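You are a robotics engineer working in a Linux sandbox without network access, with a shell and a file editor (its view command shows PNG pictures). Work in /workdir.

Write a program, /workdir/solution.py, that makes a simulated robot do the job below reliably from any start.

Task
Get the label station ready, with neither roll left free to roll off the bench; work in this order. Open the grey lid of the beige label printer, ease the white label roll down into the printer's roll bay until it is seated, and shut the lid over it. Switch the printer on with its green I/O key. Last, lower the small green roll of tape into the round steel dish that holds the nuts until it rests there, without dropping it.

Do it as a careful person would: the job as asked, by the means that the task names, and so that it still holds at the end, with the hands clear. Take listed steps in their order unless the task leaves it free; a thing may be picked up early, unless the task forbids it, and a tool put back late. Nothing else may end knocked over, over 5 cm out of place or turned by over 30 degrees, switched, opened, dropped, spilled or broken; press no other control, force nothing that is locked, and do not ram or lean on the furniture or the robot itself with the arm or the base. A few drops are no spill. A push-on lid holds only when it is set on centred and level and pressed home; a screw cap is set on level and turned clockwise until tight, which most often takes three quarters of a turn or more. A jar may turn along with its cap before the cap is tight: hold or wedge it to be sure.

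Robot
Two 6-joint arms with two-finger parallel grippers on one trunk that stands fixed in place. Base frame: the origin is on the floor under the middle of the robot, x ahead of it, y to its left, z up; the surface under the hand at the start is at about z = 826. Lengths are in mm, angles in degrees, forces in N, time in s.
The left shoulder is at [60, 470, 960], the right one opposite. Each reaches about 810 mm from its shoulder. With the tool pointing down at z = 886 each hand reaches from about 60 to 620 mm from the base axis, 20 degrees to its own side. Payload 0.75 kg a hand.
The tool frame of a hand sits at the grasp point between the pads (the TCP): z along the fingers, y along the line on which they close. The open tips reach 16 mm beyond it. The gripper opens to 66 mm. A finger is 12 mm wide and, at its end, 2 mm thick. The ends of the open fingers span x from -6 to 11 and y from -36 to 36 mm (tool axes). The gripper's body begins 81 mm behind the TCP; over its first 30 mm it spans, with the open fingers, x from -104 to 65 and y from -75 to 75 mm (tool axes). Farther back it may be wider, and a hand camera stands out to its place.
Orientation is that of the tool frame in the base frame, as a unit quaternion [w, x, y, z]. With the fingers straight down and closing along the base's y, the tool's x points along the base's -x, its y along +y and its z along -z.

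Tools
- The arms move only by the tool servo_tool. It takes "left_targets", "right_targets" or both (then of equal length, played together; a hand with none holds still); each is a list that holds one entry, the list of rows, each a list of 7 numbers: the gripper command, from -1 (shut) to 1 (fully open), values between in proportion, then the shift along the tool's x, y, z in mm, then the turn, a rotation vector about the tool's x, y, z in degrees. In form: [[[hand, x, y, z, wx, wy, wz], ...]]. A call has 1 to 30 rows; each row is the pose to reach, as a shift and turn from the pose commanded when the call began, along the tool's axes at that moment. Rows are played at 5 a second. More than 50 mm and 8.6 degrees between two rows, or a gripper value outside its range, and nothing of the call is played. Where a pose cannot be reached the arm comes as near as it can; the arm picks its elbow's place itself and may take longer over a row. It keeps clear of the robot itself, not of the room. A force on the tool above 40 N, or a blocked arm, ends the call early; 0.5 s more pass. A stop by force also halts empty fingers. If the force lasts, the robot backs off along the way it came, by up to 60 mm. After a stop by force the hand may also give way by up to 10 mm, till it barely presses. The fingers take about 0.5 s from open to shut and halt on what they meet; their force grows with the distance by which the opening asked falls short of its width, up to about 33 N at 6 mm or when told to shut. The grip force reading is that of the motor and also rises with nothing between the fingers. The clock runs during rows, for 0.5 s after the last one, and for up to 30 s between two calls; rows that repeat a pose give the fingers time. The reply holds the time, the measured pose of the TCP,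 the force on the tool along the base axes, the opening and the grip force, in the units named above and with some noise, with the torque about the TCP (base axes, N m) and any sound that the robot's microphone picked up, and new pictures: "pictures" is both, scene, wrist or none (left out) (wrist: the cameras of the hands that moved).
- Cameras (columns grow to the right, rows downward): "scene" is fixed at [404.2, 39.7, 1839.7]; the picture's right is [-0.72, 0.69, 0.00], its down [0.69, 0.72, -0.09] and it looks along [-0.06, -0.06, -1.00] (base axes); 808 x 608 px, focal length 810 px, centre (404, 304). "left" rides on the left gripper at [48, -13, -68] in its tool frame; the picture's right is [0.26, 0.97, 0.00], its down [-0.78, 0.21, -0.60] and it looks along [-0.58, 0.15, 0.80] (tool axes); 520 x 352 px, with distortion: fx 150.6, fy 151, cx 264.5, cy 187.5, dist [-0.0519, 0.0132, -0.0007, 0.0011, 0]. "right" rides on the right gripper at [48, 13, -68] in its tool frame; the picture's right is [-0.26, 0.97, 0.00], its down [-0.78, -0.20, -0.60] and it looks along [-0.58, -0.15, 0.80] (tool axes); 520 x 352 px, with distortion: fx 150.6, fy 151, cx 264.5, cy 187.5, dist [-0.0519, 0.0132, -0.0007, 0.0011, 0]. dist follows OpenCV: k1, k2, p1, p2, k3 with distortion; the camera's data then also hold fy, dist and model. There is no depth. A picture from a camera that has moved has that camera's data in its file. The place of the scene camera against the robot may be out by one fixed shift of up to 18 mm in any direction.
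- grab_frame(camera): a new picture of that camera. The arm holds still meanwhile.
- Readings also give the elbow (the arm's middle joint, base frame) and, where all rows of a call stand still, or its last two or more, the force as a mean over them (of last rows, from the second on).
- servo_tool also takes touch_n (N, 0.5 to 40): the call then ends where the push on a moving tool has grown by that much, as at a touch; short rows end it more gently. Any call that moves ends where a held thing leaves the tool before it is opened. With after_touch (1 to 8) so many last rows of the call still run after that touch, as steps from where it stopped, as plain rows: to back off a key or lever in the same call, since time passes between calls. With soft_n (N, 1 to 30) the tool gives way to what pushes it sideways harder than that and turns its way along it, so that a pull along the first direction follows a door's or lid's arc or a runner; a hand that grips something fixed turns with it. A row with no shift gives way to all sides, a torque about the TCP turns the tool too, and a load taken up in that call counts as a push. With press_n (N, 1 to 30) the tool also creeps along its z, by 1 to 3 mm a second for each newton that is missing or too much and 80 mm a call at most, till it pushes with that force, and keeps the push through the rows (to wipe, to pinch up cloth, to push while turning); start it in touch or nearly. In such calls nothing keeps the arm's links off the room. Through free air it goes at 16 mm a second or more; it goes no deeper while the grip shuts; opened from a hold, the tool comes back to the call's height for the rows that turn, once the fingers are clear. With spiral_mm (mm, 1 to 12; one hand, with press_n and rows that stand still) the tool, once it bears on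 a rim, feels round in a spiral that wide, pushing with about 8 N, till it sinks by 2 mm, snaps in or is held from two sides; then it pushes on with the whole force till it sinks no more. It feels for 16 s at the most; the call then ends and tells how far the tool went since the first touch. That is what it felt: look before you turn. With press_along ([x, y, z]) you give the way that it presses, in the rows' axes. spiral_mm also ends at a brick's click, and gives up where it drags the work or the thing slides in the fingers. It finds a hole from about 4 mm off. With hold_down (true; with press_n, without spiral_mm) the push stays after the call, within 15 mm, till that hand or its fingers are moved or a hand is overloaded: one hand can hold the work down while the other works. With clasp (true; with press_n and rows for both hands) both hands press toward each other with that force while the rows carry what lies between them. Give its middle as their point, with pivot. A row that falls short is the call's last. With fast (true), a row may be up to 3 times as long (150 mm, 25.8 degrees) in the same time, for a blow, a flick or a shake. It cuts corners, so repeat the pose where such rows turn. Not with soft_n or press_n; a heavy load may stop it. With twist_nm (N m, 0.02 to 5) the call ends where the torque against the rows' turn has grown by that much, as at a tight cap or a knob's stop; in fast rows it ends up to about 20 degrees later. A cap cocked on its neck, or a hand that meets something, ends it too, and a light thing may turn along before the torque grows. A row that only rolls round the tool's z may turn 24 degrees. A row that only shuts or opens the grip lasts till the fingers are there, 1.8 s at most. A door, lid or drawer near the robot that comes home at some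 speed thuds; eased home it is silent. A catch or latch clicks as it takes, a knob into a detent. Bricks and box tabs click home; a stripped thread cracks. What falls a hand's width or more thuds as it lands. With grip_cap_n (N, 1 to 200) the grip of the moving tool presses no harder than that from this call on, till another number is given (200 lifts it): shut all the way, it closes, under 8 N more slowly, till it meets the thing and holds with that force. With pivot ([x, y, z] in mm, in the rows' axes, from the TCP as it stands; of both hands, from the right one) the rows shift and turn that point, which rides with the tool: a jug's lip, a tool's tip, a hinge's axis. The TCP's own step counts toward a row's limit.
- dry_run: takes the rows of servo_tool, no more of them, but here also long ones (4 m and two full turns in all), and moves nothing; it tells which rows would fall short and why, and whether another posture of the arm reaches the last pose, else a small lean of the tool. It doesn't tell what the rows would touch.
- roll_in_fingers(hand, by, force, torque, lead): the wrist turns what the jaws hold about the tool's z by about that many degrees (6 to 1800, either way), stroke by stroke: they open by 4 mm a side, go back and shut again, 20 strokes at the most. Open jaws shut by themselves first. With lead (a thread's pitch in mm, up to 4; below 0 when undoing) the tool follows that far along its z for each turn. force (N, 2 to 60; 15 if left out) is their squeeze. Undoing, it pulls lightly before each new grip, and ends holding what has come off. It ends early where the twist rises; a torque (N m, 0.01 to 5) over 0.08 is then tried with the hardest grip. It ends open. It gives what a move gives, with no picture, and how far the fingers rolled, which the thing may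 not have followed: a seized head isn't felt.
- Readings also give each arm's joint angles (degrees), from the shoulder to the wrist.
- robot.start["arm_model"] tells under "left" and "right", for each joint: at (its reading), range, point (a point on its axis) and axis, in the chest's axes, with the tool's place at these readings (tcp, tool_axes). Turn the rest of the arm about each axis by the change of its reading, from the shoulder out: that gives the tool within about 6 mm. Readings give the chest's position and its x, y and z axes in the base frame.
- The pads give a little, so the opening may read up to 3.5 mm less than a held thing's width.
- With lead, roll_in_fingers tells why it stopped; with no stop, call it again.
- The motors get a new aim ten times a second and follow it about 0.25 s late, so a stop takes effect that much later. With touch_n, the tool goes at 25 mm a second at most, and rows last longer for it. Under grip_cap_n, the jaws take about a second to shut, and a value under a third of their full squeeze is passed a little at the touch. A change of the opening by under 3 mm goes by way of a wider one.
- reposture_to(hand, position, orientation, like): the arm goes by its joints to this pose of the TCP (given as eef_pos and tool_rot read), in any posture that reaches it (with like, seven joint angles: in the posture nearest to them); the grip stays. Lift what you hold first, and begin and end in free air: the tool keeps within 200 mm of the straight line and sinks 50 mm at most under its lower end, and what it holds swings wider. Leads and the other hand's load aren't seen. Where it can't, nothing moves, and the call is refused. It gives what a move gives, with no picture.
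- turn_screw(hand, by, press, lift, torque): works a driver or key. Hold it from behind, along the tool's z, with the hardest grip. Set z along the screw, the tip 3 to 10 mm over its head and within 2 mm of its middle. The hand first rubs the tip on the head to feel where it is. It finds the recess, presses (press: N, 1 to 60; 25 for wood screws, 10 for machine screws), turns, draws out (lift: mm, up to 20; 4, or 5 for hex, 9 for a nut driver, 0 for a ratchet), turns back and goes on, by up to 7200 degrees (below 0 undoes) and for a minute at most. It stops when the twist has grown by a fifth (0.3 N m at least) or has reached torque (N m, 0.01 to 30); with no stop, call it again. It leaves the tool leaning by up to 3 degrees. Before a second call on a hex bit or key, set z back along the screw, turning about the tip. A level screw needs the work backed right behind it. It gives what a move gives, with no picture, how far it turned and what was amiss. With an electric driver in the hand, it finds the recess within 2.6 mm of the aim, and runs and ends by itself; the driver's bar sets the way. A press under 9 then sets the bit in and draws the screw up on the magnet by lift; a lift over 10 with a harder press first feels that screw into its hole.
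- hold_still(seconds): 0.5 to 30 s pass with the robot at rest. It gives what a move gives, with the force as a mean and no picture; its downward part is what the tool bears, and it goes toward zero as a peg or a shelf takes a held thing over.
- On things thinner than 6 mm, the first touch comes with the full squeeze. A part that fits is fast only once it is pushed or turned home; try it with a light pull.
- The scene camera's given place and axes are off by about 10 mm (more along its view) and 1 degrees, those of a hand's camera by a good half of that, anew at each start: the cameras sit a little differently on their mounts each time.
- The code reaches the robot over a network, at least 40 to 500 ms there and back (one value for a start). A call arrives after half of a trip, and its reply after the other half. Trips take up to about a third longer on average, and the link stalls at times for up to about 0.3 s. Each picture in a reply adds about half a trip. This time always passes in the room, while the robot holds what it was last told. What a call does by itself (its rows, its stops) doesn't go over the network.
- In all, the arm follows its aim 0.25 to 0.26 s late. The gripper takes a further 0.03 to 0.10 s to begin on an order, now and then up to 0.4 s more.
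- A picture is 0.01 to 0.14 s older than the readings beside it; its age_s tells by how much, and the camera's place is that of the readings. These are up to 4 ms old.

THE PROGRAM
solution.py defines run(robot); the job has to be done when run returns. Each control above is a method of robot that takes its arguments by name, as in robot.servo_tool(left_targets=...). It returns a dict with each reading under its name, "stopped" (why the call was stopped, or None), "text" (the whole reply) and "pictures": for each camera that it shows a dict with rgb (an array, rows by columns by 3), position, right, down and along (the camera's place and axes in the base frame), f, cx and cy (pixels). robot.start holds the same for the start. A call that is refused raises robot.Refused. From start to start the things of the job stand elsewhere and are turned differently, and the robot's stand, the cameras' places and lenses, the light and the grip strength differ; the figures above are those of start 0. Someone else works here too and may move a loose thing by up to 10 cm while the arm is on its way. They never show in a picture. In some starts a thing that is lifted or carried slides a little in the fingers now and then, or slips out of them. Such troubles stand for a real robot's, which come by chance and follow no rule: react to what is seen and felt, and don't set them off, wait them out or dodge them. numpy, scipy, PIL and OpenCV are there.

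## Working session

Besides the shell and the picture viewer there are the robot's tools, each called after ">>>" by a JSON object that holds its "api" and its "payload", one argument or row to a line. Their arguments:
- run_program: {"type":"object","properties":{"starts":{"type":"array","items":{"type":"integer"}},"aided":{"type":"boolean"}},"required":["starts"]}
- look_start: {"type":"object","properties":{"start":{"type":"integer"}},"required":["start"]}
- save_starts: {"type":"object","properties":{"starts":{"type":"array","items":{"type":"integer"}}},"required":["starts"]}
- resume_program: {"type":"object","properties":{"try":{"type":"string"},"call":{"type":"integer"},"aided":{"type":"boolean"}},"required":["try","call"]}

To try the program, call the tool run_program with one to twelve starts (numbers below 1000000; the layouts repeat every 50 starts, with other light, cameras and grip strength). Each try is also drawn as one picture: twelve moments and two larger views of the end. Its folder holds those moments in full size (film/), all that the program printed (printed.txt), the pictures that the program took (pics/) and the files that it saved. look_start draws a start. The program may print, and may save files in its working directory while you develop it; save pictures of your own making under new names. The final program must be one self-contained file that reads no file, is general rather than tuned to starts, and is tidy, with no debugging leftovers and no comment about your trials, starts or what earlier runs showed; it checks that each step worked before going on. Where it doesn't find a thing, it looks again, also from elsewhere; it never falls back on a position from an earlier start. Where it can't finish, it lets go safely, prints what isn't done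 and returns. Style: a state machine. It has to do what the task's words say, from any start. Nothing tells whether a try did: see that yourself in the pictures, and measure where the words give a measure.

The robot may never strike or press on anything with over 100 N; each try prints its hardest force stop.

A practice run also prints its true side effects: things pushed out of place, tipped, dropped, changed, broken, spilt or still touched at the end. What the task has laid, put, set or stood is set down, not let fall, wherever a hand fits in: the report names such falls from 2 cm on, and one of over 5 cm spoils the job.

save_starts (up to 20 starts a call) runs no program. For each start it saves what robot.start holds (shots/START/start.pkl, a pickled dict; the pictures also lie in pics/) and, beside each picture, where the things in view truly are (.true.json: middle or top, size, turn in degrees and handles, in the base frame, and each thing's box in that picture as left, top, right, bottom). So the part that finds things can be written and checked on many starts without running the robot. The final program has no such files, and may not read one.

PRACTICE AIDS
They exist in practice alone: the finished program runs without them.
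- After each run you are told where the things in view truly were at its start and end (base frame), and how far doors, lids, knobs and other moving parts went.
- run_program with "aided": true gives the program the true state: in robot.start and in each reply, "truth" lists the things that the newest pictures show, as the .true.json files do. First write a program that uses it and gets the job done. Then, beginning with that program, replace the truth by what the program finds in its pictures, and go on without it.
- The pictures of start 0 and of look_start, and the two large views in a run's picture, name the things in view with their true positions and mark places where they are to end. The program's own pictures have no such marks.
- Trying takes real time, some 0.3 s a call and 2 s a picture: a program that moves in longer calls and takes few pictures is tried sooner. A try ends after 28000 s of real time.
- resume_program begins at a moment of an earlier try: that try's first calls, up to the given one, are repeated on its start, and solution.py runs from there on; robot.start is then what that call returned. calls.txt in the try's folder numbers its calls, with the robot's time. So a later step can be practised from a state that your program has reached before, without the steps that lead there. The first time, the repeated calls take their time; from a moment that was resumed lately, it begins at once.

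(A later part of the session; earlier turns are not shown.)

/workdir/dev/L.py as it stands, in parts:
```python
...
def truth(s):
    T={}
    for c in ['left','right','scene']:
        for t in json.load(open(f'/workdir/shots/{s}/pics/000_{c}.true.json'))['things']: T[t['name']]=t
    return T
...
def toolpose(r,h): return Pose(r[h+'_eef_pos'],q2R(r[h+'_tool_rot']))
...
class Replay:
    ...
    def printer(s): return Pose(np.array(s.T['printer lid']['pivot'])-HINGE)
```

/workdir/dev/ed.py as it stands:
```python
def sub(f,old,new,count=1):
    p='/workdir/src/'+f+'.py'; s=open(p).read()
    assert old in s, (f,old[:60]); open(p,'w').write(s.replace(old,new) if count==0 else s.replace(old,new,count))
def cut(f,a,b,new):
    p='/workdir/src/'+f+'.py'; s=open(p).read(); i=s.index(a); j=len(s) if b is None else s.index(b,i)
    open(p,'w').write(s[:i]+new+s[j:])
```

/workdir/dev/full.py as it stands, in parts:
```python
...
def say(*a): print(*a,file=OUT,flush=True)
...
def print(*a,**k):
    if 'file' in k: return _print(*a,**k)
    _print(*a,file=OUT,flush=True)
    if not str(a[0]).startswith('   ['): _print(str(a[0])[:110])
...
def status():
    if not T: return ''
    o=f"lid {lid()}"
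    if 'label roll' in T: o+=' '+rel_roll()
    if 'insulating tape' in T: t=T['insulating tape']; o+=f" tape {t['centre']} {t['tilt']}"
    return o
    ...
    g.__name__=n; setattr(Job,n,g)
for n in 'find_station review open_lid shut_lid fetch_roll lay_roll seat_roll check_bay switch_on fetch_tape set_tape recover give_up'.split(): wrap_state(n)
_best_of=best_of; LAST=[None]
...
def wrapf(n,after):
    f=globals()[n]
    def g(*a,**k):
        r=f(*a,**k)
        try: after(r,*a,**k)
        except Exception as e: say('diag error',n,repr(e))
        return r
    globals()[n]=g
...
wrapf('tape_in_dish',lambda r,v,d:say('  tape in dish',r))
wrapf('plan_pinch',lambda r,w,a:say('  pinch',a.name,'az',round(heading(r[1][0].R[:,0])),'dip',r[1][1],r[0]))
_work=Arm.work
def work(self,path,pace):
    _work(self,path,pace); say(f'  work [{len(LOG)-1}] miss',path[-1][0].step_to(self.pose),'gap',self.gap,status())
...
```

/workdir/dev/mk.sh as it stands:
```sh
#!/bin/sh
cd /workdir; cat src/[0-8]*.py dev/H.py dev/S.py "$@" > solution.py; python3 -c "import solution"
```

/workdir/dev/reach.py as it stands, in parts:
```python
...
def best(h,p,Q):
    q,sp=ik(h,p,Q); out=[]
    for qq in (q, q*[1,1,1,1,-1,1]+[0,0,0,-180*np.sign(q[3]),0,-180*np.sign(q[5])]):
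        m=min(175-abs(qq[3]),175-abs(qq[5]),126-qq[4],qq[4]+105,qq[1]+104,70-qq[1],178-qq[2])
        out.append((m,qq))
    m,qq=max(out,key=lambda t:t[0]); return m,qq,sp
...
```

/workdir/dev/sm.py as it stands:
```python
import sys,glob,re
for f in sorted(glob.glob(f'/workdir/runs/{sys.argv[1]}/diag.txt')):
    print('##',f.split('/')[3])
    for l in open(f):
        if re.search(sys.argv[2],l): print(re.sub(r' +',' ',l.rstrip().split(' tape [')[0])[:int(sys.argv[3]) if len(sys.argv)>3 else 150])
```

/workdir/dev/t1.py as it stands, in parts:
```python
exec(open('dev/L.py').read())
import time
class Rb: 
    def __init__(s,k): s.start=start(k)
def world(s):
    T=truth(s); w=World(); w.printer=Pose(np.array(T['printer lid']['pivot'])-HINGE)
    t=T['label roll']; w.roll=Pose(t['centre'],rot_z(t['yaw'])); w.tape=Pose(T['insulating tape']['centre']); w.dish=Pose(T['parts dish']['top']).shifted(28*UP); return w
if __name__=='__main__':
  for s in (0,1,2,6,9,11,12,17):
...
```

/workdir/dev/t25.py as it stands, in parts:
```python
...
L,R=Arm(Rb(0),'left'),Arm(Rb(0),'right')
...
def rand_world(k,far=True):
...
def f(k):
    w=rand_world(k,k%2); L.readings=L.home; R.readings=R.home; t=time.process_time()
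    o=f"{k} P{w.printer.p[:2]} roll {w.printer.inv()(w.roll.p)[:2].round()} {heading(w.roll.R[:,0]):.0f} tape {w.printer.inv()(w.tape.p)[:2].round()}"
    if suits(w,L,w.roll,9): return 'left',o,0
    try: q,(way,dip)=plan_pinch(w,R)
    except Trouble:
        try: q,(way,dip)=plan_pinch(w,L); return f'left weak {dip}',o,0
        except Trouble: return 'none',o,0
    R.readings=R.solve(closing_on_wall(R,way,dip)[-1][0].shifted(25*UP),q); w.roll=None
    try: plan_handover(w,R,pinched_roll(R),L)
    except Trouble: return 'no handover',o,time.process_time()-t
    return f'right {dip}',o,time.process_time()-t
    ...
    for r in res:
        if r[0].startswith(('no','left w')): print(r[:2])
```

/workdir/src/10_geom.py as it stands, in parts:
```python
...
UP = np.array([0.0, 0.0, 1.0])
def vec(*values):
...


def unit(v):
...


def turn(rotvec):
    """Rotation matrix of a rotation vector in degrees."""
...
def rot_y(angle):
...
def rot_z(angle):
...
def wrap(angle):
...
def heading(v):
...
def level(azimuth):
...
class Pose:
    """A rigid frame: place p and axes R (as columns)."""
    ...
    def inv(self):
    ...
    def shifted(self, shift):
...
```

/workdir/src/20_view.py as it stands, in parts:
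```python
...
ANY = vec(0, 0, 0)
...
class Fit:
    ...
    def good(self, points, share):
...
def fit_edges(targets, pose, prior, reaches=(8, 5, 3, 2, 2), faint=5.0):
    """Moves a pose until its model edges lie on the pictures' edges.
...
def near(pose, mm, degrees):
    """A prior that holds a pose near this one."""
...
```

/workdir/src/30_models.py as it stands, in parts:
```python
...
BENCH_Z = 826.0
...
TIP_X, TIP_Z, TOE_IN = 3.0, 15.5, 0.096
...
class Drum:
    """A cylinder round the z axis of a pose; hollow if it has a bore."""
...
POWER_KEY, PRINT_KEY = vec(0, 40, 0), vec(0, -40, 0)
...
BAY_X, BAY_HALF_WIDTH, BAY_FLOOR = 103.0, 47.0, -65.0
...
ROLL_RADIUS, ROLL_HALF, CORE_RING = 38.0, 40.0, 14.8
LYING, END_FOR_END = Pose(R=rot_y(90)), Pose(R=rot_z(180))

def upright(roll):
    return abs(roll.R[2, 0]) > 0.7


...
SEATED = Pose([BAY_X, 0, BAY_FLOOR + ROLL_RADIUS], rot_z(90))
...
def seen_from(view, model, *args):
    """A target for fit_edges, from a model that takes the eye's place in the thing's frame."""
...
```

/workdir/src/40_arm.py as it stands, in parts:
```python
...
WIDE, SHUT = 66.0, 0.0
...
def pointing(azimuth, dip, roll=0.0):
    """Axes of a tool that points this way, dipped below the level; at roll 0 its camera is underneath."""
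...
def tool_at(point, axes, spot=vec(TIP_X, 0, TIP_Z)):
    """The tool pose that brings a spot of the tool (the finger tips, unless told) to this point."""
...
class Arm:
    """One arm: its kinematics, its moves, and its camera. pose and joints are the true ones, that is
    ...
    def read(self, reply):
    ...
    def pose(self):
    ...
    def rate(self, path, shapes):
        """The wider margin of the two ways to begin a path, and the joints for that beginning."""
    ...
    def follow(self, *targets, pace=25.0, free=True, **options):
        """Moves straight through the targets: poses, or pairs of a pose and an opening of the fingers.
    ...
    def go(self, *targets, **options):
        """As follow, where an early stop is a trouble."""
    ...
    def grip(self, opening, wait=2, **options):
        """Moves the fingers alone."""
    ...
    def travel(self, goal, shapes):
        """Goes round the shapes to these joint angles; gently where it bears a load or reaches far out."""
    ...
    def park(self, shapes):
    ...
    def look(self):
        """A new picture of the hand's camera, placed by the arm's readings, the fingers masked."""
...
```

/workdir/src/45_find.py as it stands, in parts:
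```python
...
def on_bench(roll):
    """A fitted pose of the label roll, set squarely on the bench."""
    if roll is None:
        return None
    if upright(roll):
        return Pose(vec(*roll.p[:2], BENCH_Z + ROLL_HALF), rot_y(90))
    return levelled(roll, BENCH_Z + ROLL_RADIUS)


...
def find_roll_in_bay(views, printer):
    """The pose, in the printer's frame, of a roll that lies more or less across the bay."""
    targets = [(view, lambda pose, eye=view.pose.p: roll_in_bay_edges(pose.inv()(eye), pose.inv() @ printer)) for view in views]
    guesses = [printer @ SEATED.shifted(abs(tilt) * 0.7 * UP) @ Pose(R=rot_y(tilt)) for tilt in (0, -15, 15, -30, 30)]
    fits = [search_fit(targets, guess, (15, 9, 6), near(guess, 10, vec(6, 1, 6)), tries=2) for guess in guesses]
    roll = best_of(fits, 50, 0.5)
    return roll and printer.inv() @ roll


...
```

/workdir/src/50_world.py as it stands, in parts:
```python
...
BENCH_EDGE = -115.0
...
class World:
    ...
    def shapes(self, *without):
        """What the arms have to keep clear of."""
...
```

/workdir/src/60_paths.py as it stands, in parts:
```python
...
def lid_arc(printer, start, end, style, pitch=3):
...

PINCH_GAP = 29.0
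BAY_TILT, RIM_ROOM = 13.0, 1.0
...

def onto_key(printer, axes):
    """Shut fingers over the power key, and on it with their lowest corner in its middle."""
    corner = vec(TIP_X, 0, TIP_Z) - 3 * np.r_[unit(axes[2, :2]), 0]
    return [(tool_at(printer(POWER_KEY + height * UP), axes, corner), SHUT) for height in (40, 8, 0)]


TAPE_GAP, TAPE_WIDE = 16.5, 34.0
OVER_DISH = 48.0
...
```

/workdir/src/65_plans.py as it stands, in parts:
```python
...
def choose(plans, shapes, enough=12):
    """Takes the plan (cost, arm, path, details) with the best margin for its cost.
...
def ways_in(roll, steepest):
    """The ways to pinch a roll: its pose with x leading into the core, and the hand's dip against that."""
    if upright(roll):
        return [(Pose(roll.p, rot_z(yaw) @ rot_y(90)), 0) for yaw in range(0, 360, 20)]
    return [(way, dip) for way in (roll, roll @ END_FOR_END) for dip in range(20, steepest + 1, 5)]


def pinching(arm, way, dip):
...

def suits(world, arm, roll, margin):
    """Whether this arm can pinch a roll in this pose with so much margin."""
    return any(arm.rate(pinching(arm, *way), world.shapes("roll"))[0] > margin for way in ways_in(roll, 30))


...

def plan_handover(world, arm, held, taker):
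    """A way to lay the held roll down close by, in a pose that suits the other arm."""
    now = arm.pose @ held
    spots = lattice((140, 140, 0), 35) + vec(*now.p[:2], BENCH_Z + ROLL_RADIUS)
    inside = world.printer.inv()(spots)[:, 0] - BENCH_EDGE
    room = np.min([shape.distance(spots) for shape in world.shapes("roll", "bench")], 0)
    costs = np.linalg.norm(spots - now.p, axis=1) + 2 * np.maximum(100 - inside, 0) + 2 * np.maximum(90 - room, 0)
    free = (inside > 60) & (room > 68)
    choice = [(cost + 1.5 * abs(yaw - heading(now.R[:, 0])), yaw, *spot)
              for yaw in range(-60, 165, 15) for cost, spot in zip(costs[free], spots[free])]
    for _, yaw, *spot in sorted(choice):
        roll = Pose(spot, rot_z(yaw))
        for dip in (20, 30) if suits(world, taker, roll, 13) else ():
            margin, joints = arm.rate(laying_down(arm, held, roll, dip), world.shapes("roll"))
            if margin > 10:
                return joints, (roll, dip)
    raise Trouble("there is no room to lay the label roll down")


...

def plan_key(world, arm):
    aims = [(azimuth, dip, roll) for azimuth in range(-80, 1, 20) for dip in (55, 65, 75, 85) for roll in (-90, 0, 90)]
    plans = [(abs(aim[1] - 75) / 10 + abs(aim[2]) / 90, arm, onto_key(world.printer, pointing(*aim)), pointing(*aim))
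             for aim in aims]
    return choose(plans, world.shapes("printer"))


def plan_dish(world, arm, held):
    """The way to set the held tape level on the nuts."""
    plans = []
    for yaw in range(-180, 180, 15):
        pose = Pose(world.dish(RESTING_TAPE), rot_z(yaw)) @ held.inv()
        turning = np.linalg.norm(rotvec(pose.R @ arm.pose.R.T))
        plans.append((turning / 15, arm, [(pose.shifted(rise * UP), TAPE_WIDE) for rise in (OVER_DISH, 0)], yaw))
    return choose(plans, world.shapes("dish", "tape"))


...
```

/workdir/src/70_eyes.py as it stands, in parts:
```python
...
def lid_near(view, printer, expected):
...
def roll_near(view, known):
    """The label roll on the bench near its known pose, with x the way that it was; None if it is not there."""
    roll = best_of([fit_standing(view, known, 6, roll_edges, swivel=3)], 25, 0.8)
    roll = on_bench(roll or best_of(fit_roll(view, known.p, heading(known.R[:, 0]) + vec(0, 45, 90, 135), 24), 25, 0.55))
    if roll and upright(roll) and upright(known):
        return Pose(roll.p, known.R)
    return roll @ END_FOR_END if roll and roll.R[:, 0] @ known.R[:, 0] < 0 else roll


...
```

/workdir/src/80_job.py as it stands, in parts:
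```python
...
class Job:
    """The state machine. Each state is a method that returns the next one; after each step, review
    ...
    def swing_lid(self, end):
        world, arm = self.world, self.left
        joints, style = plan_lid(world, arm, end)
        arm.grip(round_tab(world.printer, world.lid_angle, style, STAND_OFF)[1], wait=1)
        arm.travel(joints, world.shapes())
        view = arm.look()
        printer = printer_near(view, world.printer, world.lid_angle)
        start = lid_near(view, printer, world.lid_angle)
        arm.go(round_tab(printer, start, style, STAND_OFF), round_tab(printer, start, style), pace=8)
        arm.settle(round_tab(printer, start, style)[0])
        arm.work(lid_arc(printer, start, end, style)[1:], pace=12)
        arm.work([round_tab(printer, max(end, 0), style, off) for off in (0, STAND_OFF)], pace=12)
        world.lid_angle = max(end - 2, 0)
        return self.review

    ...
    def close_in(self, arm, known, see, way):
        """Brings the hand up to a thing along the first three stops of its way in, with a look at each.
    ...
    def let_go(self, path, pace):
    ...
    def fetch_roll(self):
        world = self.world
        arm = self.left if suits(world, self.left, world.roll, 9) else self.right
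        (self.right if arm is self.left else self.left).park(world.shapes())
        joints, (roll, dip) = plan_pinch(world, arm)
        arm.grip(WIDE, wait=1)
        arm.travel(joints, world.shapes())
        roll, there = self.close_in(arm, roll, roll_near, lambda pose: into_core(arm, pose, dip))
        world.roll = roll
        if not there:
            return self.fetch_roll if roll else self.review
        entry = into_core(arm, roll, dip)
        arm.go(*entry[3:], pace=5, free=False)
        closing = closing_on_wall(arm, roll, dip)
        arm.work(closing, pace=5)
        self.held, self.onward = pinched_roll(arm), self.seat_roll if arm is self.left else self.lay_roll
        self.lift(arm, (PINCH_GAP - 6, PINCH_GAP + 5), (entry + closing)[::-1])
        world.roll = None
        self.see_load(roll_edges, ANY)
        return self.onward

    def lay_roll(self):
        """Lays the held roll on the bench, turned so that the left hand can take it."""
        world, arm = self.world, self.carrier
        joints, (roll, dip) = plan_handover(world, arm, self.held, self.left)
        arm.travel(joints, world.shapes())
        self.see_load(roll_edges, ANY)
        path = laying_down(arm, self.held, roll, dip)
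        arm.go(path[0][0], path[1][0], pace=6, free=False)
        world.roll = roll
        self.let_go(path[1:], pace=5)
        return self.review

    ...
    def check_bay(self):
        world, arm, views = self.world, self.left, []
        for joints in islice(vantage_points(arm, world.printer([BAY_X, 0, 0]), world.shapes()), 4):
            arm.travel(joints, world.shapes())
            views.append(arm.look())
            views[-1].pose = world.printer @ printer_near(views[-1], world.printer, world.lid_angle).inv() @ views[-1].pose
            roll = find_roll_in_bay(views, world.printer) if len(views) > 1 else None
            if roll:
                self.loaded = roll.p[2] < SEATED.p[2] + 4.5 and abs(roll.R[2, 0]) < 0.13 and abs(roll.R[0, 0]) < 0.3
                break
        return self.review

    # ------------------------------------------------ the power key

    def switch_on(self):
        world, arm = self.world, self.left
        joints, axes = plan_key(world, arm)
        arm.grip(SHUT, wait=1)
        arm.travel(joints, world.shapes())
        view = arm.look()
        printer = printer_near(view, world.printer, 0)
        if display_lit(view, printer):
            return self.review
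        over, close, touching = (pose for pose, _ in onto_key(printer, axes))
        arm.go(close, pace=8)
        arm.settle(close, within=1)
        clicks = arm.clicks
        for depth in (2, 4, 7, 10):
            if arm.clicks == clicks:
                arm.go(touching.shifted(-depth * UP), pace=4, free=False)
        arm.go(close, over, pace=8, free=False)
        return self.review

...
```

```bash
cd /workdir; cat > dev/t29.py <<'E'
exec(open('dev/L.py').read())
L=pickle.load(open(f'runs/{sys.argv[1]}/log.pkl','rb')); h='left'
for i,(n,kw,r) in enumerate(L):
    if h+'_eef_pos' not in r: continue
    T={k['name']:k for k in r.get('truth') or []}
    g,F=r[h+'_finger_gap'],r[h+'_finger_force']
    if F>15 and 20<g<32 and 'label roll' in T: print(i,n,r['t'],toolpose(r,h).p,T['label roll']['centre'],toolpose(r,h).inv()(T['label roll']['centre']).round(),g,F,T['label roll']['tilt'])
E
python3 dev/t29.py 020_start10;python3 dev/t29.py 020_start18
```

```text
61 servo_tool 124.8 [306.1 -65.1 936.6] [341.0, -59.0, 889.0] [ 16. -37.  44.] 27.9 32.8 26
62 servo_tool 126.4 [306.  -64.6 973.9] [341.0, -60.0, 927.0] [ 16. -36.  43.] 27.8 33.8 26
64 servo_tool 128.6 [ 305.2  -59.5 1053.2] [341.0, -62.0, 1008.0] [ 15. -35.  43.] 27.8 33.1 30
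65 servo_tool 132.2 [ 370.1   -0.4 1044.2] [393.0, -9.0, 1000.0] [ 10. -32.  38.] 27.8 32.5 32
66 servo_tool 133.0 [ 374.8    2.7 1048.9] [398.0, -7.0, 1006.0] [ 11. -31.  38.] 27.8 32.9 32
67 reposture_to 134.3 [ 420.6   36.6 1025.8] [438.0, 22.0, 988.0] [  9. -25.  36.] 27.8 33.3 33
68 servo_tool 135.7 [ 431.2   58.  1024. ] [447.0, 41.0, 990.0] [  8. -21.  34.] 27.8 33.1 31
69 servo_tool 139.3 [ 491.7  118.3 1019.1] [501.0, 92.0, 1000.0] [  9. -13.  30.] 27.8 33.0 17
70 servo_tool 140.3 [492.  118.2 993.4] [500.0, 92.0, 973.0] [  9. -14.  30.] 27.8 33.1 19
72 servo_tool 142.1 [490.  117.3 970.4] [499.0, 92.0, 950.0] [ 10. -14.  29.] 27.8 33.5 19
73 servo_tool 144.9 [488.4 116.9 921.1] [498.0, 91.0, 901.0] [ 11. -13.  29.] 27.8 33.2 19
72 servo_tool 162.3 [ 322.6 -140.1  901.2] [343.0, -164.0, 871.0] [-11. -17.  38.] 30.3 19.1 12
73 servo_tool 163.5 [ 322.3 -139.8  901.6] [343.0, -164.0, 871.0] [-11. -17.  39.] 29.9 32.6 13
74 servo_tool 165.9 [ 321.3 -140.6  926.2] [340.0, -163.0, 892.0] [-11. -22.  38.] 27.9 32.4 20
76 servo_tool 168.6 [ 320.6 -141.6 1024.5] [340.0, -169.0, 994.0] [-11. -22.  38.] 27.9 33.0 18
77 servo_tool 171.5 [ 379.5  -93.3 1029.6] [391.0, -124.0, 993.0] [-11. -24.  41.] 27.9 32.2 20
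78 reposture_to 172.9 [ 391.3  -30.4 1032.9] [396.0, -62.0, 991.0] [-11. -27.  44.] 27.9 33.1 23
79 reposture_to 174.1 [ 401.8  -23.6 1027.6] [405.0, -56.0, 986.0] [-11. -27.  44.] 27.9 32.8 23
80 servo_tool 178.2 [ 461.6   83.9 1035.3] [453.0, 42.0, 996.0] [-13. -31.  48.] 27.9 32.5 12
81 servo_tool 179.4 [ 462.2   84.3 1012.6] [452.0, 43.0, 973.0] [-12. -31.  48.] 27.9 32.6 14
83 servo_tool 181.7 [459.1  82.9 987. ] [448.0, 41.0, 948.0] [-13. -30.  48.] 27.9 32.2 14
84 servo_tool 184.7 [458.1  82.2 936.8] [446.0, 41.0, 899.0] [-14. -29.  47.] 27.7 32.7 14
```

```bash
cd /workdir; python3 - <<'E'
exec(open('dev/ed.py').read())
cut('65_plans','def suits(','def plan_handover','''def suits(world, arm, roll):
    """Whether this arm can pinch a roll in this pose with ease."""
    return any(arm.rate(pinching(arm, *way), world.shapes("roll"))[0] > 13 for way in ways_in(roll, 30))


def plan_pinch(world, arms, roll):
    """A pinch on the roll; by the left hand if that can be, since that one loads the printer."""
    plans = [(dip / 5 + 6 * (arm.side > 0), arm, pinching(arm, way, dip), (arm, way, dip))
             for arm in arms for way, dip in ways_in(roll, 45)]
    return choose(plans, world.shapes("roll"))


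def plan_shove(world, arms):
    """A push that brings the lying roll to where a hand can get at its core."""
    roll, plans = world.roll, []
    for quarter, distance in product(range(4), (25, 50, 75)):
        azimuth = heading(roll.R[:, 0]) + 90 * quarter
        goal = roll.shifted(distance * level(azimuth))
        corners = Drum(goal @ LYING, ROLL_RADIUS, ROLL_HALF).corners()
        corners = np.linspace(corners, corners[::-1] * 0 + np.roll(corners, 24, 0), 5)
        room = min(shape.distance(corners).min() for shape in world.shapes("roll", "bench"))
        if room < 8 or world.printer.inv()(goal.p)[0] < BENCH_EDGE + 45:
            continue
        with suppress(Trouble):
            dip = plan_pinch(world, arms, goal)[1][2]
            for arm, aim in product(arms, product((60, 75, 90), (-90, 0, 90, 180))):
                path = shoving(roll, pointing(azimuth, *aim), azimuth, distance)
                plans.append((dip / 5 + distance / 25 + abs(aim[0] - 75) / 10, arm, path, (arm, pointing(azimuth, *aim), azimuth, distance)))
    return choose(plans, world.shapes("roll"))


''')
sub('65_plans','suits(world, taker, roll, 13)','suits(world, taker, roll)')
sub('60_paths','''PINCH_GAP = 29.0''','''def shoving(roll, axes, azimuth, distance):
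    """From a stand-off, the shut fingers come down beside the roll, push it this way, and go up again."""
    stops = [(-22, 110), (-22, 70), (-22, 20), (-22, -18), (distance - 7, -18), (distance - 22, -18), (distance - 22, 70)]
    return [(tool_at(roll.p + (along - ROLL_HALF) * level(azimuth) + up * UP, axes), SHUT) for along, up in stops]


PINCH_GAP = 29.0''')
cut('80_job','        arm = self.left if suits','        arm.grip(WIDE, wait=1)','''        try:
            joints, (arm, roll, dip) = plan_pinch(world, self.arms, world.roll)
        except Trouble:
            return self.shove_roll
        (self.right if arm is self.left else self.left).park(world.shapes())
''')
sub('80_job','''    def lay_roll(self):''','''    def shove_roll(self):
        """Pushes the roll a little way along the bench, out of a spot where no hand can pinch it."""
        world = self.world
        for arm in self.arms:
            arm.park(world.shapes())
        joints, (arm, *push) = plan_shove(world, self.arms)
        arm.grip(SHUT, wait=1)
        arm.travel(joints, world.shapes())
        roll, there = self.close_in(arm, world.roll, roll_near, lambda pose: shoving(pose, *push))
        if there:
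            arm.work(shoving(roll, *push)[3:], pace=4)
        return self.review

    def lay_roll(self):''')
sub('80_job','''        arm.work(lid_arc(printer, start, end, style)[1:], pace=12)
''','''        clicks = arm.clicks
        arm.work(lid_arc(printer, start, end, style)[1:], pace=12)
''')
sub('80_job','''        world.lid_angle = max(end - 2, 0)
''','''        latched = end < 0 and arm.clicks > clicks
        world.lid_angle = 0 if latched else lid_near(arm.look(), printer, max(end - 2, 0))
''')
s=open('dev/full.py').read()
s=s.replace("fetch_roll lay_roll","fetch_roll shove_roll lay_roll").replace("lambda r,w,a:say('  pinch',a.name,'az',round(heading(r[1][0].R[:,0])),'dip',r[1][1],r[0])","lambda r,w,a,p:p is w.roll and say('  pinch',r[1][0].name,'az',round(heading(r[1][1].R[:,0])),'dip',r[1][2],r[0])")
s=s.replace("_work=Arm.work","wrapf('plan_shove',lambda r,w,a:say('  shove',r[1][0].name,r[1][1][:,2],r[1][2:],r[0]))\n_work=Arm.work")
open('dev/full.py','w').write(s)
s=open('dev/t25.py').read()
i=s.index("    if suits(w,L"); j=s.index("    R.readings=R.solve")
s=s[:i]+'''    try: q,(a,way,dip)=plan_pinch(w,(L,R),w.roll)
    except Trouble:
        try: q,(a,ax,az,d)=plan_shove(w,(L,R)); return 'shove',o+f' {a.name} {az:.0f} {d}',time.process_time()-t
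        except Trouble: return 'none',o,time.process_time()-t
    if a is L: return f'left {dip}',o,0
'''+s[j:].replace("('no','left w')","('no','shove')")
open('dev/t25.py','w').write(s)
E
time python3 dev/t25.py 600
```

```text
[('left 20', 79), ('left 25', 7), ('left 30', 10), ('left 35', 1), ('left 40', 8), ('left 45', 17), ('right 20', 146), ('right 25', 15), ('right 30', 6), ('right 35', 5), ('right 40', 4), ('right 45', 2)]
[('left 20', 80), ('left 25', 7), ('left 30', 5), ('left 35', 7), ('left 40', 2), ('left 45', 13), ('none', 3), ('right 20', 140), ('right 25', 18), ('right 30', 3), ('right 35', 5), ('right 40', 5), ('right 45', 5), ('shove', 7)]
max cpu 0.6952703100000015
('shove', '11 P[305.  45.] roll [ -30. -280.] -133 tape [  55. -317.] right 47 25')
('shove', '45 P[405.  95.] roll [ -56. -314.] 76 tape [  62. -300.] right 76 50')
('none', '103 P[355.  45.] roll [   8. -138.] 125 tape [ -14. -361.]')
('shove', '161 P[405.  95.] roll [ -57. -344.] 42 tape [ 111. -355.] right 42 75')
('shove', '243 P[405.  95.] roll [ -42. -302.] 77 tape [ 161. -350.] right 167 25')
('none', '287 P[405. 145.] roll [   6. -148.] -54 tape [ 109. -379.]')
('shove', '431 P[405.  45.] roll [  17. -309.] -113 tape [ 140. -322.] right 157 50')
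('none', '501 P[405. 145.] roll [   3. -322.] 71 tape [  90. -336.]')
('shove', '555 P[355.  45.] roll [  20. -305.] 60 tape [ -67. -377.] right 150 25')
('shove', '597 P[405. 145.] roll [ -10. -307.] 56 tape [  75. -336.] right 56 25')
real	0m38.727s
user	1m11.926s
sys	0m0.076s
```

```bash
cd /workdir; python3 - <<'E'
exec(open('dev/ed.py').read())
sub('65_plans','''def plan_pinch(world''','''def steepness(dip):
    """What it costs to go into the core at this dip: the steeper, the less room the finger has there."""
    return max(dip - 20, 0) ** 2 / 80


def plan_pinch(world''')
sub('65_plans','(dip / 5 + 6 * (arm.side > 0)','(steepness(dip) + 6 * (arm.side > 0)')
sub('65_plans','(dip / 5 + distance / 25','(steepness(dip) + distance / 25')
E
cat > dev/t30.py <<'E'
exec(open('dev/t25.py').read().rsplit("if __name__",1)[0])
for k in (103,287,501):
    w=rand_world(k,1); L.readings=L.home; R.readings=R.home; roll=w.roll
    for quarter, distance in product(range(4), (25, 50, 75,100)):
        azimuth = heading(roll.R[:, 0]) + 90 * quarter
        goal = roll.shifted(distance * level(azimuth))
        corners = Drum(goal @ LYING, ROLL_RADIUS, ROLL_HALF).corners()
        corners = np.linspace(corners, np.roll(corners, 24, 0), 5)
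        room = min(shape.distance(corners).min() for shape in w.shapes("roll", "bench"))
        try: dip=plan_pinch(w,(L,R),goal)[1][2]
        except Trouble: dip=None
        m=max((round(arm.rate(shoving(roll, pointing(azimuth, *aim), azimuth, distance),w.shapes('roll'))[0]),aim) for arm,aim in product((L,R),product((60,75,90),(-90,0,90,180))))
        print(k,round(wrap(azimuth)),distance,w.printer.inv()(goal.p)[:2].round(),round(room),dip,m)
E
python3 dev/t30.py | awk '{printf "%s | ", $0; if (NR%4==0) print ""}'
```

```text
103 125 25 [  -6. -118.] 0 45 (2, (90, 0)) | 103 125 50 [-20. -97.] 0 40 (2, (90, 0)) | 103 125 75 [-35. -77.] 0 35 (2, (90, 0)) | 103 125 100 [-49. -56.] 0 30 (-2, (90, 180)) | 
103 -145 25 [ -12. -152.] 26 45 (-5, (90, 0)) | 103 -145 50 [ -33. -167.] 41 25 (-5, (90, 0)) | 103 -145 75 [ -53. -181.] 59 25 (-5, (90, 0)) | 103 -145 100 [ -74. -195.] 79 20 (-5, (90, 0)) | 
103 -55 25 [  23. -159.] 0 None (-1, (75, -90)) | 103 -55 50 [  37. -179.] 0 None (0, (75, 90)) | 103 -55 75 [  51. -200.] 0 40 (0, (75, 90)) | 103 -55 100 [  66. -220.] 0 35 (0, (75, 90)) | 
103 35 25 [  29. -124.] 4 None (20, (90, 180)) | 103 35 50 [  49. -110.] 0 None (20, (90, 0)) | 103 35 75 [ 70. -95.] 0 None (19, (75, 180)) | 103 35 100 [ 90. -81.] 0 None (19, (75, -90)) | 
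287 -54 25 [  20. -169.] 0 45 (4, (75, 90)) | 287 -54 50 [  35. -189.] 0 45 (4, (75, 90)) | 287 -54 75 [  50. -209.] 0 45 (0, (90, 0)) | 287 -54 100 [  64. -229.] 0 40 (0, (90, 0)) | 
287 36 25 [  26. -134.] 7 None (19, (60, 180)) | 287 36 50 [  46. -119.] 0 None (19, (60, 180)) | 287 36 75 [  66. -104.] 0 None (19, (60, 180)) | 287 36 100 [ 87. -90.] 0 None (13, (60, 180)) | 
287 126 25 [  -9. -128.] 9 None (-6, (60, -90)) | 287 126 50 [ -24. -108.] 0 35 (-6, (60, -90)) | 287 126 75 [-38. -88.] 0 30 (-6, (60, -90)) | 287 126 100 [-53. -67.] 0 25 (-6, (60, -90)) | 
287 -144 25 [ -15. -163.] 25 40 (-30, (90, 180)) | 287 -144 50 [ -35. -178.] 41 25 (-30, (90, 180)) | 287 -144 75 [ -55. -192.] 60 20 (-30, (90, 180)) | 287 -144 100 [ -75. -207.] 81 20 (-30, (90, 180)) | 
501 71 25 [  10. -298.] 22 None (16, (90, 180)) | 501 71 50 [  18. -275.] 5 45 (16, (90, 180)) | 501 71 75 [  26. -251.] 0 40 (16, (90, 180)) | 501 71 100 [  34. -227.] 0 25 (16, (90, 180)) | 
501 161 25 [ -21. -314.] 46 None (1, (90, -90)) | 501 161 50 [ -45. -306.] 70 20 (1, (90, -90)) | 501 161 75 [ -69. -298.] 80 20 (1, (90, -90)) | 501 161 100 [ -92. -290.] 88 25 (1, (90, -90)) | 
501 -109 25 [  -5. -346.] 22 None (8, (90, 90)) | 501 -109 50 [ -13. -370.] 8 None (8, (90, 90)) | 501 -109 75 [ -21. -393.] 0 None (8, (90, 90)) | 501 -109 100 [ -29. -417.] 0 None (8, (90, 90)) | 
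501 -19 25 [  26. -330.] 0 None (20, (90, 180)) | 501 -19 50 [  50. -338.] 0 None (20, (90, 180)) | 501 -19 75 [  74. -346.] 0 None (20, (90, 90)) | 501 -19 100 [  97. -354.] 0 None (4, (60, 180)) | 
```

```bash
cd /workdir; python3 - <<'E'
exec(open('dev/ed.py').read())
cut('65_plans','def plan_shove(','def plan_handover','''def plan_shove(world, arms):
    """A push that brings the lying roll to where a hand can get at its core."""
    roll, plans = world.roll, []
    for quarter, distance in product(range(4), (25, 50, 75)):
        azimuth = heading(roll.R[:, 0]) + 90 * quarter
        goal = roll.shifted(distance * level(azimuth))
        outline = np.linspace(*Drum(goal @ LYING, ROLL_RADIUS, ROLL_HALF).corners().reshape(2, -1, 3), 5)
        room = min(shape.distance(outline).min() for shape in world.shapes("roll", "bench"))
        if room < 8 or world.printer.inv()(goal.p)[0] < BENCH_EDGE + 45:
            continue
        aims = [pointing(azimuth, dip, twist) for dip in (55, 70) for twist in range(0, 360, 45)]
        aims += [pointing(twist, 90) for twist in range(0, 360, 20) if quarter % 2]
        with suppress(Trouble):
            cost = steepness(plan_pinch(world, arms, goal)[1][2]) + distance / 25
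            plans += [(cost, arm, shoving(roll, axes, azimuth, distance), (arm, axes, azimuth, distance))
                      for arm, axes in product(arms, aims)]
    return choose(plans, world.shapes("roll"))


''')
E
time python3 dev/t25.py 1000
```

```text
[('left 20', 138), ('left 25', 18), ('left 30', 16), ('left 35', 6), ('left 40', 7), ('left 45', 6), ('right 20', 244), ('right 25', 35), ('right 30', 9), ('right 35', 8), ('right 40', 9), ('right 45', 4)]
[('left 20', 142), ('left 25', 17), ('left 30', 10), ('left 35', 9), ('left 40', 5), ('left 45', 5), ('none', 6), ('right 20', 222), ('right 25', 45), ('right 30', 7), ('right 35', 7), ('right 40', 10), ('right 45', 5), ('shove', 10)]
max cpu 0.6838293899999996
('shove', '11 P[305.  45.] roll [ -30. -280.] -133 tape [  55. -317.] right 47 25')
('shove', '45 P[405.  95.] roll [ -56. -314.] 76 tape [  62. -300.] right 256 50')
('none', '103 P[355.  45.] roll [   8. -138.] 125 tape [ -14. -361.]')
('none', '161 P[405.  95.] roll [ -57. -344.] 42 tape [ 111. -355.]')
('shove', '243 P[405.  95.] roll [ -42. -302.] 77 tape [ 161. -350.] right 167 25')
('none', '287 P[405. 145.] roll [   6. -148.] -54 tape [ 109. -379.]')
('shove', '431 P[405.  45.] roll [  17. -309.] -113 tape [ 140. -322.] right 157 50')
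('none', '501 P[405. 145.] roll [   3. -322.] 71 tape [  90. -336.]')
('shove', '555 P[355.  45.] roll [  20. -305.] 60 tape [ -67. -377.] right 150 75')
('shove', '597 P[405. 145.] roll [ -10. -307.] 56 tape [  75. -336.] right 56 25')
('shove', '617 P[355.  45.] roll [ -70. -286.] -135 tape [ -12. -340.] right 45 50')
('shove', '723 P[405.  45.] roll [ -25. -303.] -147 tape [  44. -360.] right 33 25')
('shove', '727 P[305.  95.] roll [  44. -289.] -134 tape [ 138. -362.] right 136 25')
('shove', '809 P[355. 145.] roll [ -15. -338.] 45 tape [ 131. -362.] right 135 50')
('none', '901 P[355. 145.] roll [ -54. -352.] -131 tape [ 164. -343.]')
('none', '937 P[405.  95.] roll [ -51. -362.] 66 tape [  47. -302.]')
real	1m1.195s
user	1m59.438s
sys	0m0.085s
```

```bash
cd /workdir; python3 - <<'E'
exec(open('dev/ed.py').read())
sub('30_models','''def upright(roll):
    return abs(roll.R[2, 0]) > 0.7
''','''def tilt_of(roll):
    """The angle between the roll's axis and the level."""
    return np.degrees(np.arcsin(min(abs(roll.R[2, 0]), 1)))


def upright(roll):
    return tilt_of(roll) > 60


def high_end_first(roll):
    """The same roll with x leading down from its higher end, and z as far up as can be."""
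    axis = roll.R[:, 0] * (-1 if roll.R[2, 0] > 0 else 1)
    return Pose(roll.p, rot_z(heading(axis)) @ rot_y(tilt_of(roll)))
''')
sub('45_find','for tilt in (0, -15, 15, -30, 30)]','for tilt in range(-45, 46, 15)]')
cut('65_plans','    if upright(roll):','    return [(way, dip) for way in','''    if tilt_of(roll) > 15:
        spins = range(0, 360, 20) if upright(roll) else (0, -20, 20)
        return [(high_end_first(roll) @ Pose(R=turn([spin, 0, 0])), 0) for spin in spins]
''')
cut('60_paths','def onto_key','TAPE_GAP,','''def onto_point(point, axes):
    """Shut fingers over a point, close over it, and on it with their lowest corner."""
    corner = vec(TIP_X, 0, TIP_Z) - 3 * np.r_[unit(axes[2, :2]), 0]
    return [(tool_at(point + height * UP, axes, corner), SHUT) for height in (40, 8, 0)]


''')
cut('65_plans','def plan_key','def plan_dish','''def plan_press(world, arm, point):
    plans = []
    for azimuth, dip, twist in product(range(-80, 1, 20), (55, 65, 75, 85), (-90, 0, 90)):
        axes = pointing(azimuth, dip, twist)
        plans.append((abs(dip - 75) / 10 + abs(twist) / 90, arm, onto_point(point, axes), axes))
    return choose(plans, world.shapes("printer", "roll"))


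''')
sub('80_job','plan_key(world, arm)','plan_press(world, arm, world.printer(POWER_KEY))')
sub('80_job','onto_key(printer, axes)','onto_point(printer(POWER_KEY), axes)')
cut('80_job','            if roll:\n                self.loaded','    # ------------------------------------------------ the power key','''            if roll:
                self.loaded = roll.p[2] < SEATED.p[2] + 4.5 and tilt_of(roll) < 7.5 and abs(roll.R[0, 0]) < 0.3
                if self.loaded:
                    break
                print("The label roll is not seated.")
                world.roll = world.printer @ roll
                return self.fetch_roll if tilt_of(roll) > 25 else self.press_roll
        return self.review

    def press_roll(self):
        """Presses down the high end of a roll that has stuck on its way into the bay."""
        world, arm = self.world, self.left
        top = high_end_first(world.roll)([10 - ROLL_HALF, 0, ROLL_RADIUS])
        depth = np.clip(top[2] - world.printer(SEATED.p)[2] - ROLL_RADIUS + 3, 3, 20)
        joints, axes = plan_press(world, arm, top)
        arm.grip(SHUT, wait=1)
        arm.travel(joints, world.shapes())
        over, close, touching = (pose for pose, _ in onto_point(top, axes))
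        arm.go(close, touching.shifted(-depth * UP), close, over, pace=5, free=False)
        return self.check_bay

''')
sub('70_eyes','''    """The label roll on the bench near its known pose, with x the way that it was; None if it is not there."""
''','''    """The label roll near its known pose, with x the way that it was; None if it is not there."""
    if known.p[2] > BENCH_Z + ROLL_HALF + 10:
        fit = fit_edges([seen_from(view, roll_edges, ANY)], known, near(known, 1.5, 1))
        return fit.pose if fit.good(20, 0.3) else None
''')
s=open('dev/full.py').read()
s=s.replace("check_bay switch_on","check_bay press_roll switch_on"); open('dev/full.py','w').write(s)
E
python3 - <<'E'
exec(open('/workdir/dev/t1.py').read().split("if __name__")[0])
tab={tuple(truth(s)['label roll']['centre'][:2]):s for s in range(20)}
open('/workdir/dev/inj.py','w').write('LAYOUTS='+repr(tab)+'''
# fault injection for practice: SCEN maps layout -> scenario
ONCE=set()
def scen(name):
    if SCEN.get(LAYOUT[0])==name and name not in ONCE: ONCE.add(name); say('>> inject',name); return True
LAYOUT=[None]
_init=Job.__init__
def init(self,robot): LAYOUT[0]=LAYOUTS.get(tuple(T['label roll']['centre'][:2])); _init(self,robot)
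Job.__init__=init
def hook(n,f):
    old=getattr(Job,n)
    def g(self): return f(self) or old(self)
    g.__name__=n; setattr(Job,n,g)
def drop(job):
    a=job.carrier; a.grip(45,wait=4); a.follow(a.pose.shifted(-30*a.pose.R[:,2]),pace=30,free=False); a.grip(SHUT,wait=3); say('>> dropped',status())
def fr(job):
    global plan_shove
    for name,quarters in(('shove side',1),('shove axial',0)):
        if scen(name):
            _s=shoving
            def only(roll,axes,az,d):
                p=_s(roll,axes,az,d); bad=round((az-heading(roll.R[:,0]))/90)%2!=quarters or d<50
                return [(x.shifted(-300*UP*bad),g) for x,g in p]
            globals()['shoving']=only
            return job.shove_roll
hook('fetch_roll',fr)
def sr(job):
    a,w=job.carrier,job.world
    if scen('drop roll'): drop(job)
    if scen('stand roll'):
        p=a.pose@job.held; best=None
        for yaw in range(0,360,20):
            t=Pose(vec(*p.p[:2],BENCH_Z+41),rot_z(yaw)@rot_y(90))@job.held.inv()
            m,q=a.rate([(t.shifted(45*UP),29),(t,45)],w.shapes())
            sc=min(m,12)-np.abs(q-a.joints).sum()/100
            if not best or sc>best[0]: best=sc,q,t
        a.travel(best[1],w.shapes()); a.go(best[2],pace=6,free=False)
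        job.let_go([(best[2].shifted(-a.side*3*best[2].R[:,1]+r*UP),40) for r in (0,60)],5); say('>> stood',status()); return job.review
    for name,tilt,y,z in(('lodge 42',42,-2,12),('lodge 22',22,-3,4)):
        if scen(name):
            t=w.printer@Pose([BAY_X-7,y,z],rot_z(-90)@rot_y(tilt))@job.held.inv()
            m,q=a.rate([(t.shifted(60*UP),29),(t,45)],w.shapes('printer')); a.travel(q,w.shapes()); a.go(t,pace=5,free=False)
            o=t.shifted(-a.side*2*t.R[:,1])
            job.let_go([(o,38),(o.shifted(-25*t.R[:,2]),42),(o.shifted(-45*t.R[:,2]+20*UP),50)],4); say('>> lodged',status()); return job.check_bay
hook('seat_roll',sr); hook('lay_roll',sr)
def st(job):
    if scen('drop tape'): drop(job)
    if scen('dish off'): job.world.dish=job.world.dish.shifted(vec(-45,-40,0))
hook('set_tape',st)
''')
E
cd /workdir; echo "SCEN={10:'shove side',4:'shove axial',6:'drop roll',13:'stand roll',12:'lodge 42',8:'lodge 22',9:'drop tape',15:'dish off'}" > dev/scen.py; dev/mk.sh dev/full.py dev/inj.py dev/scen.py
```

```text
(no output)
```

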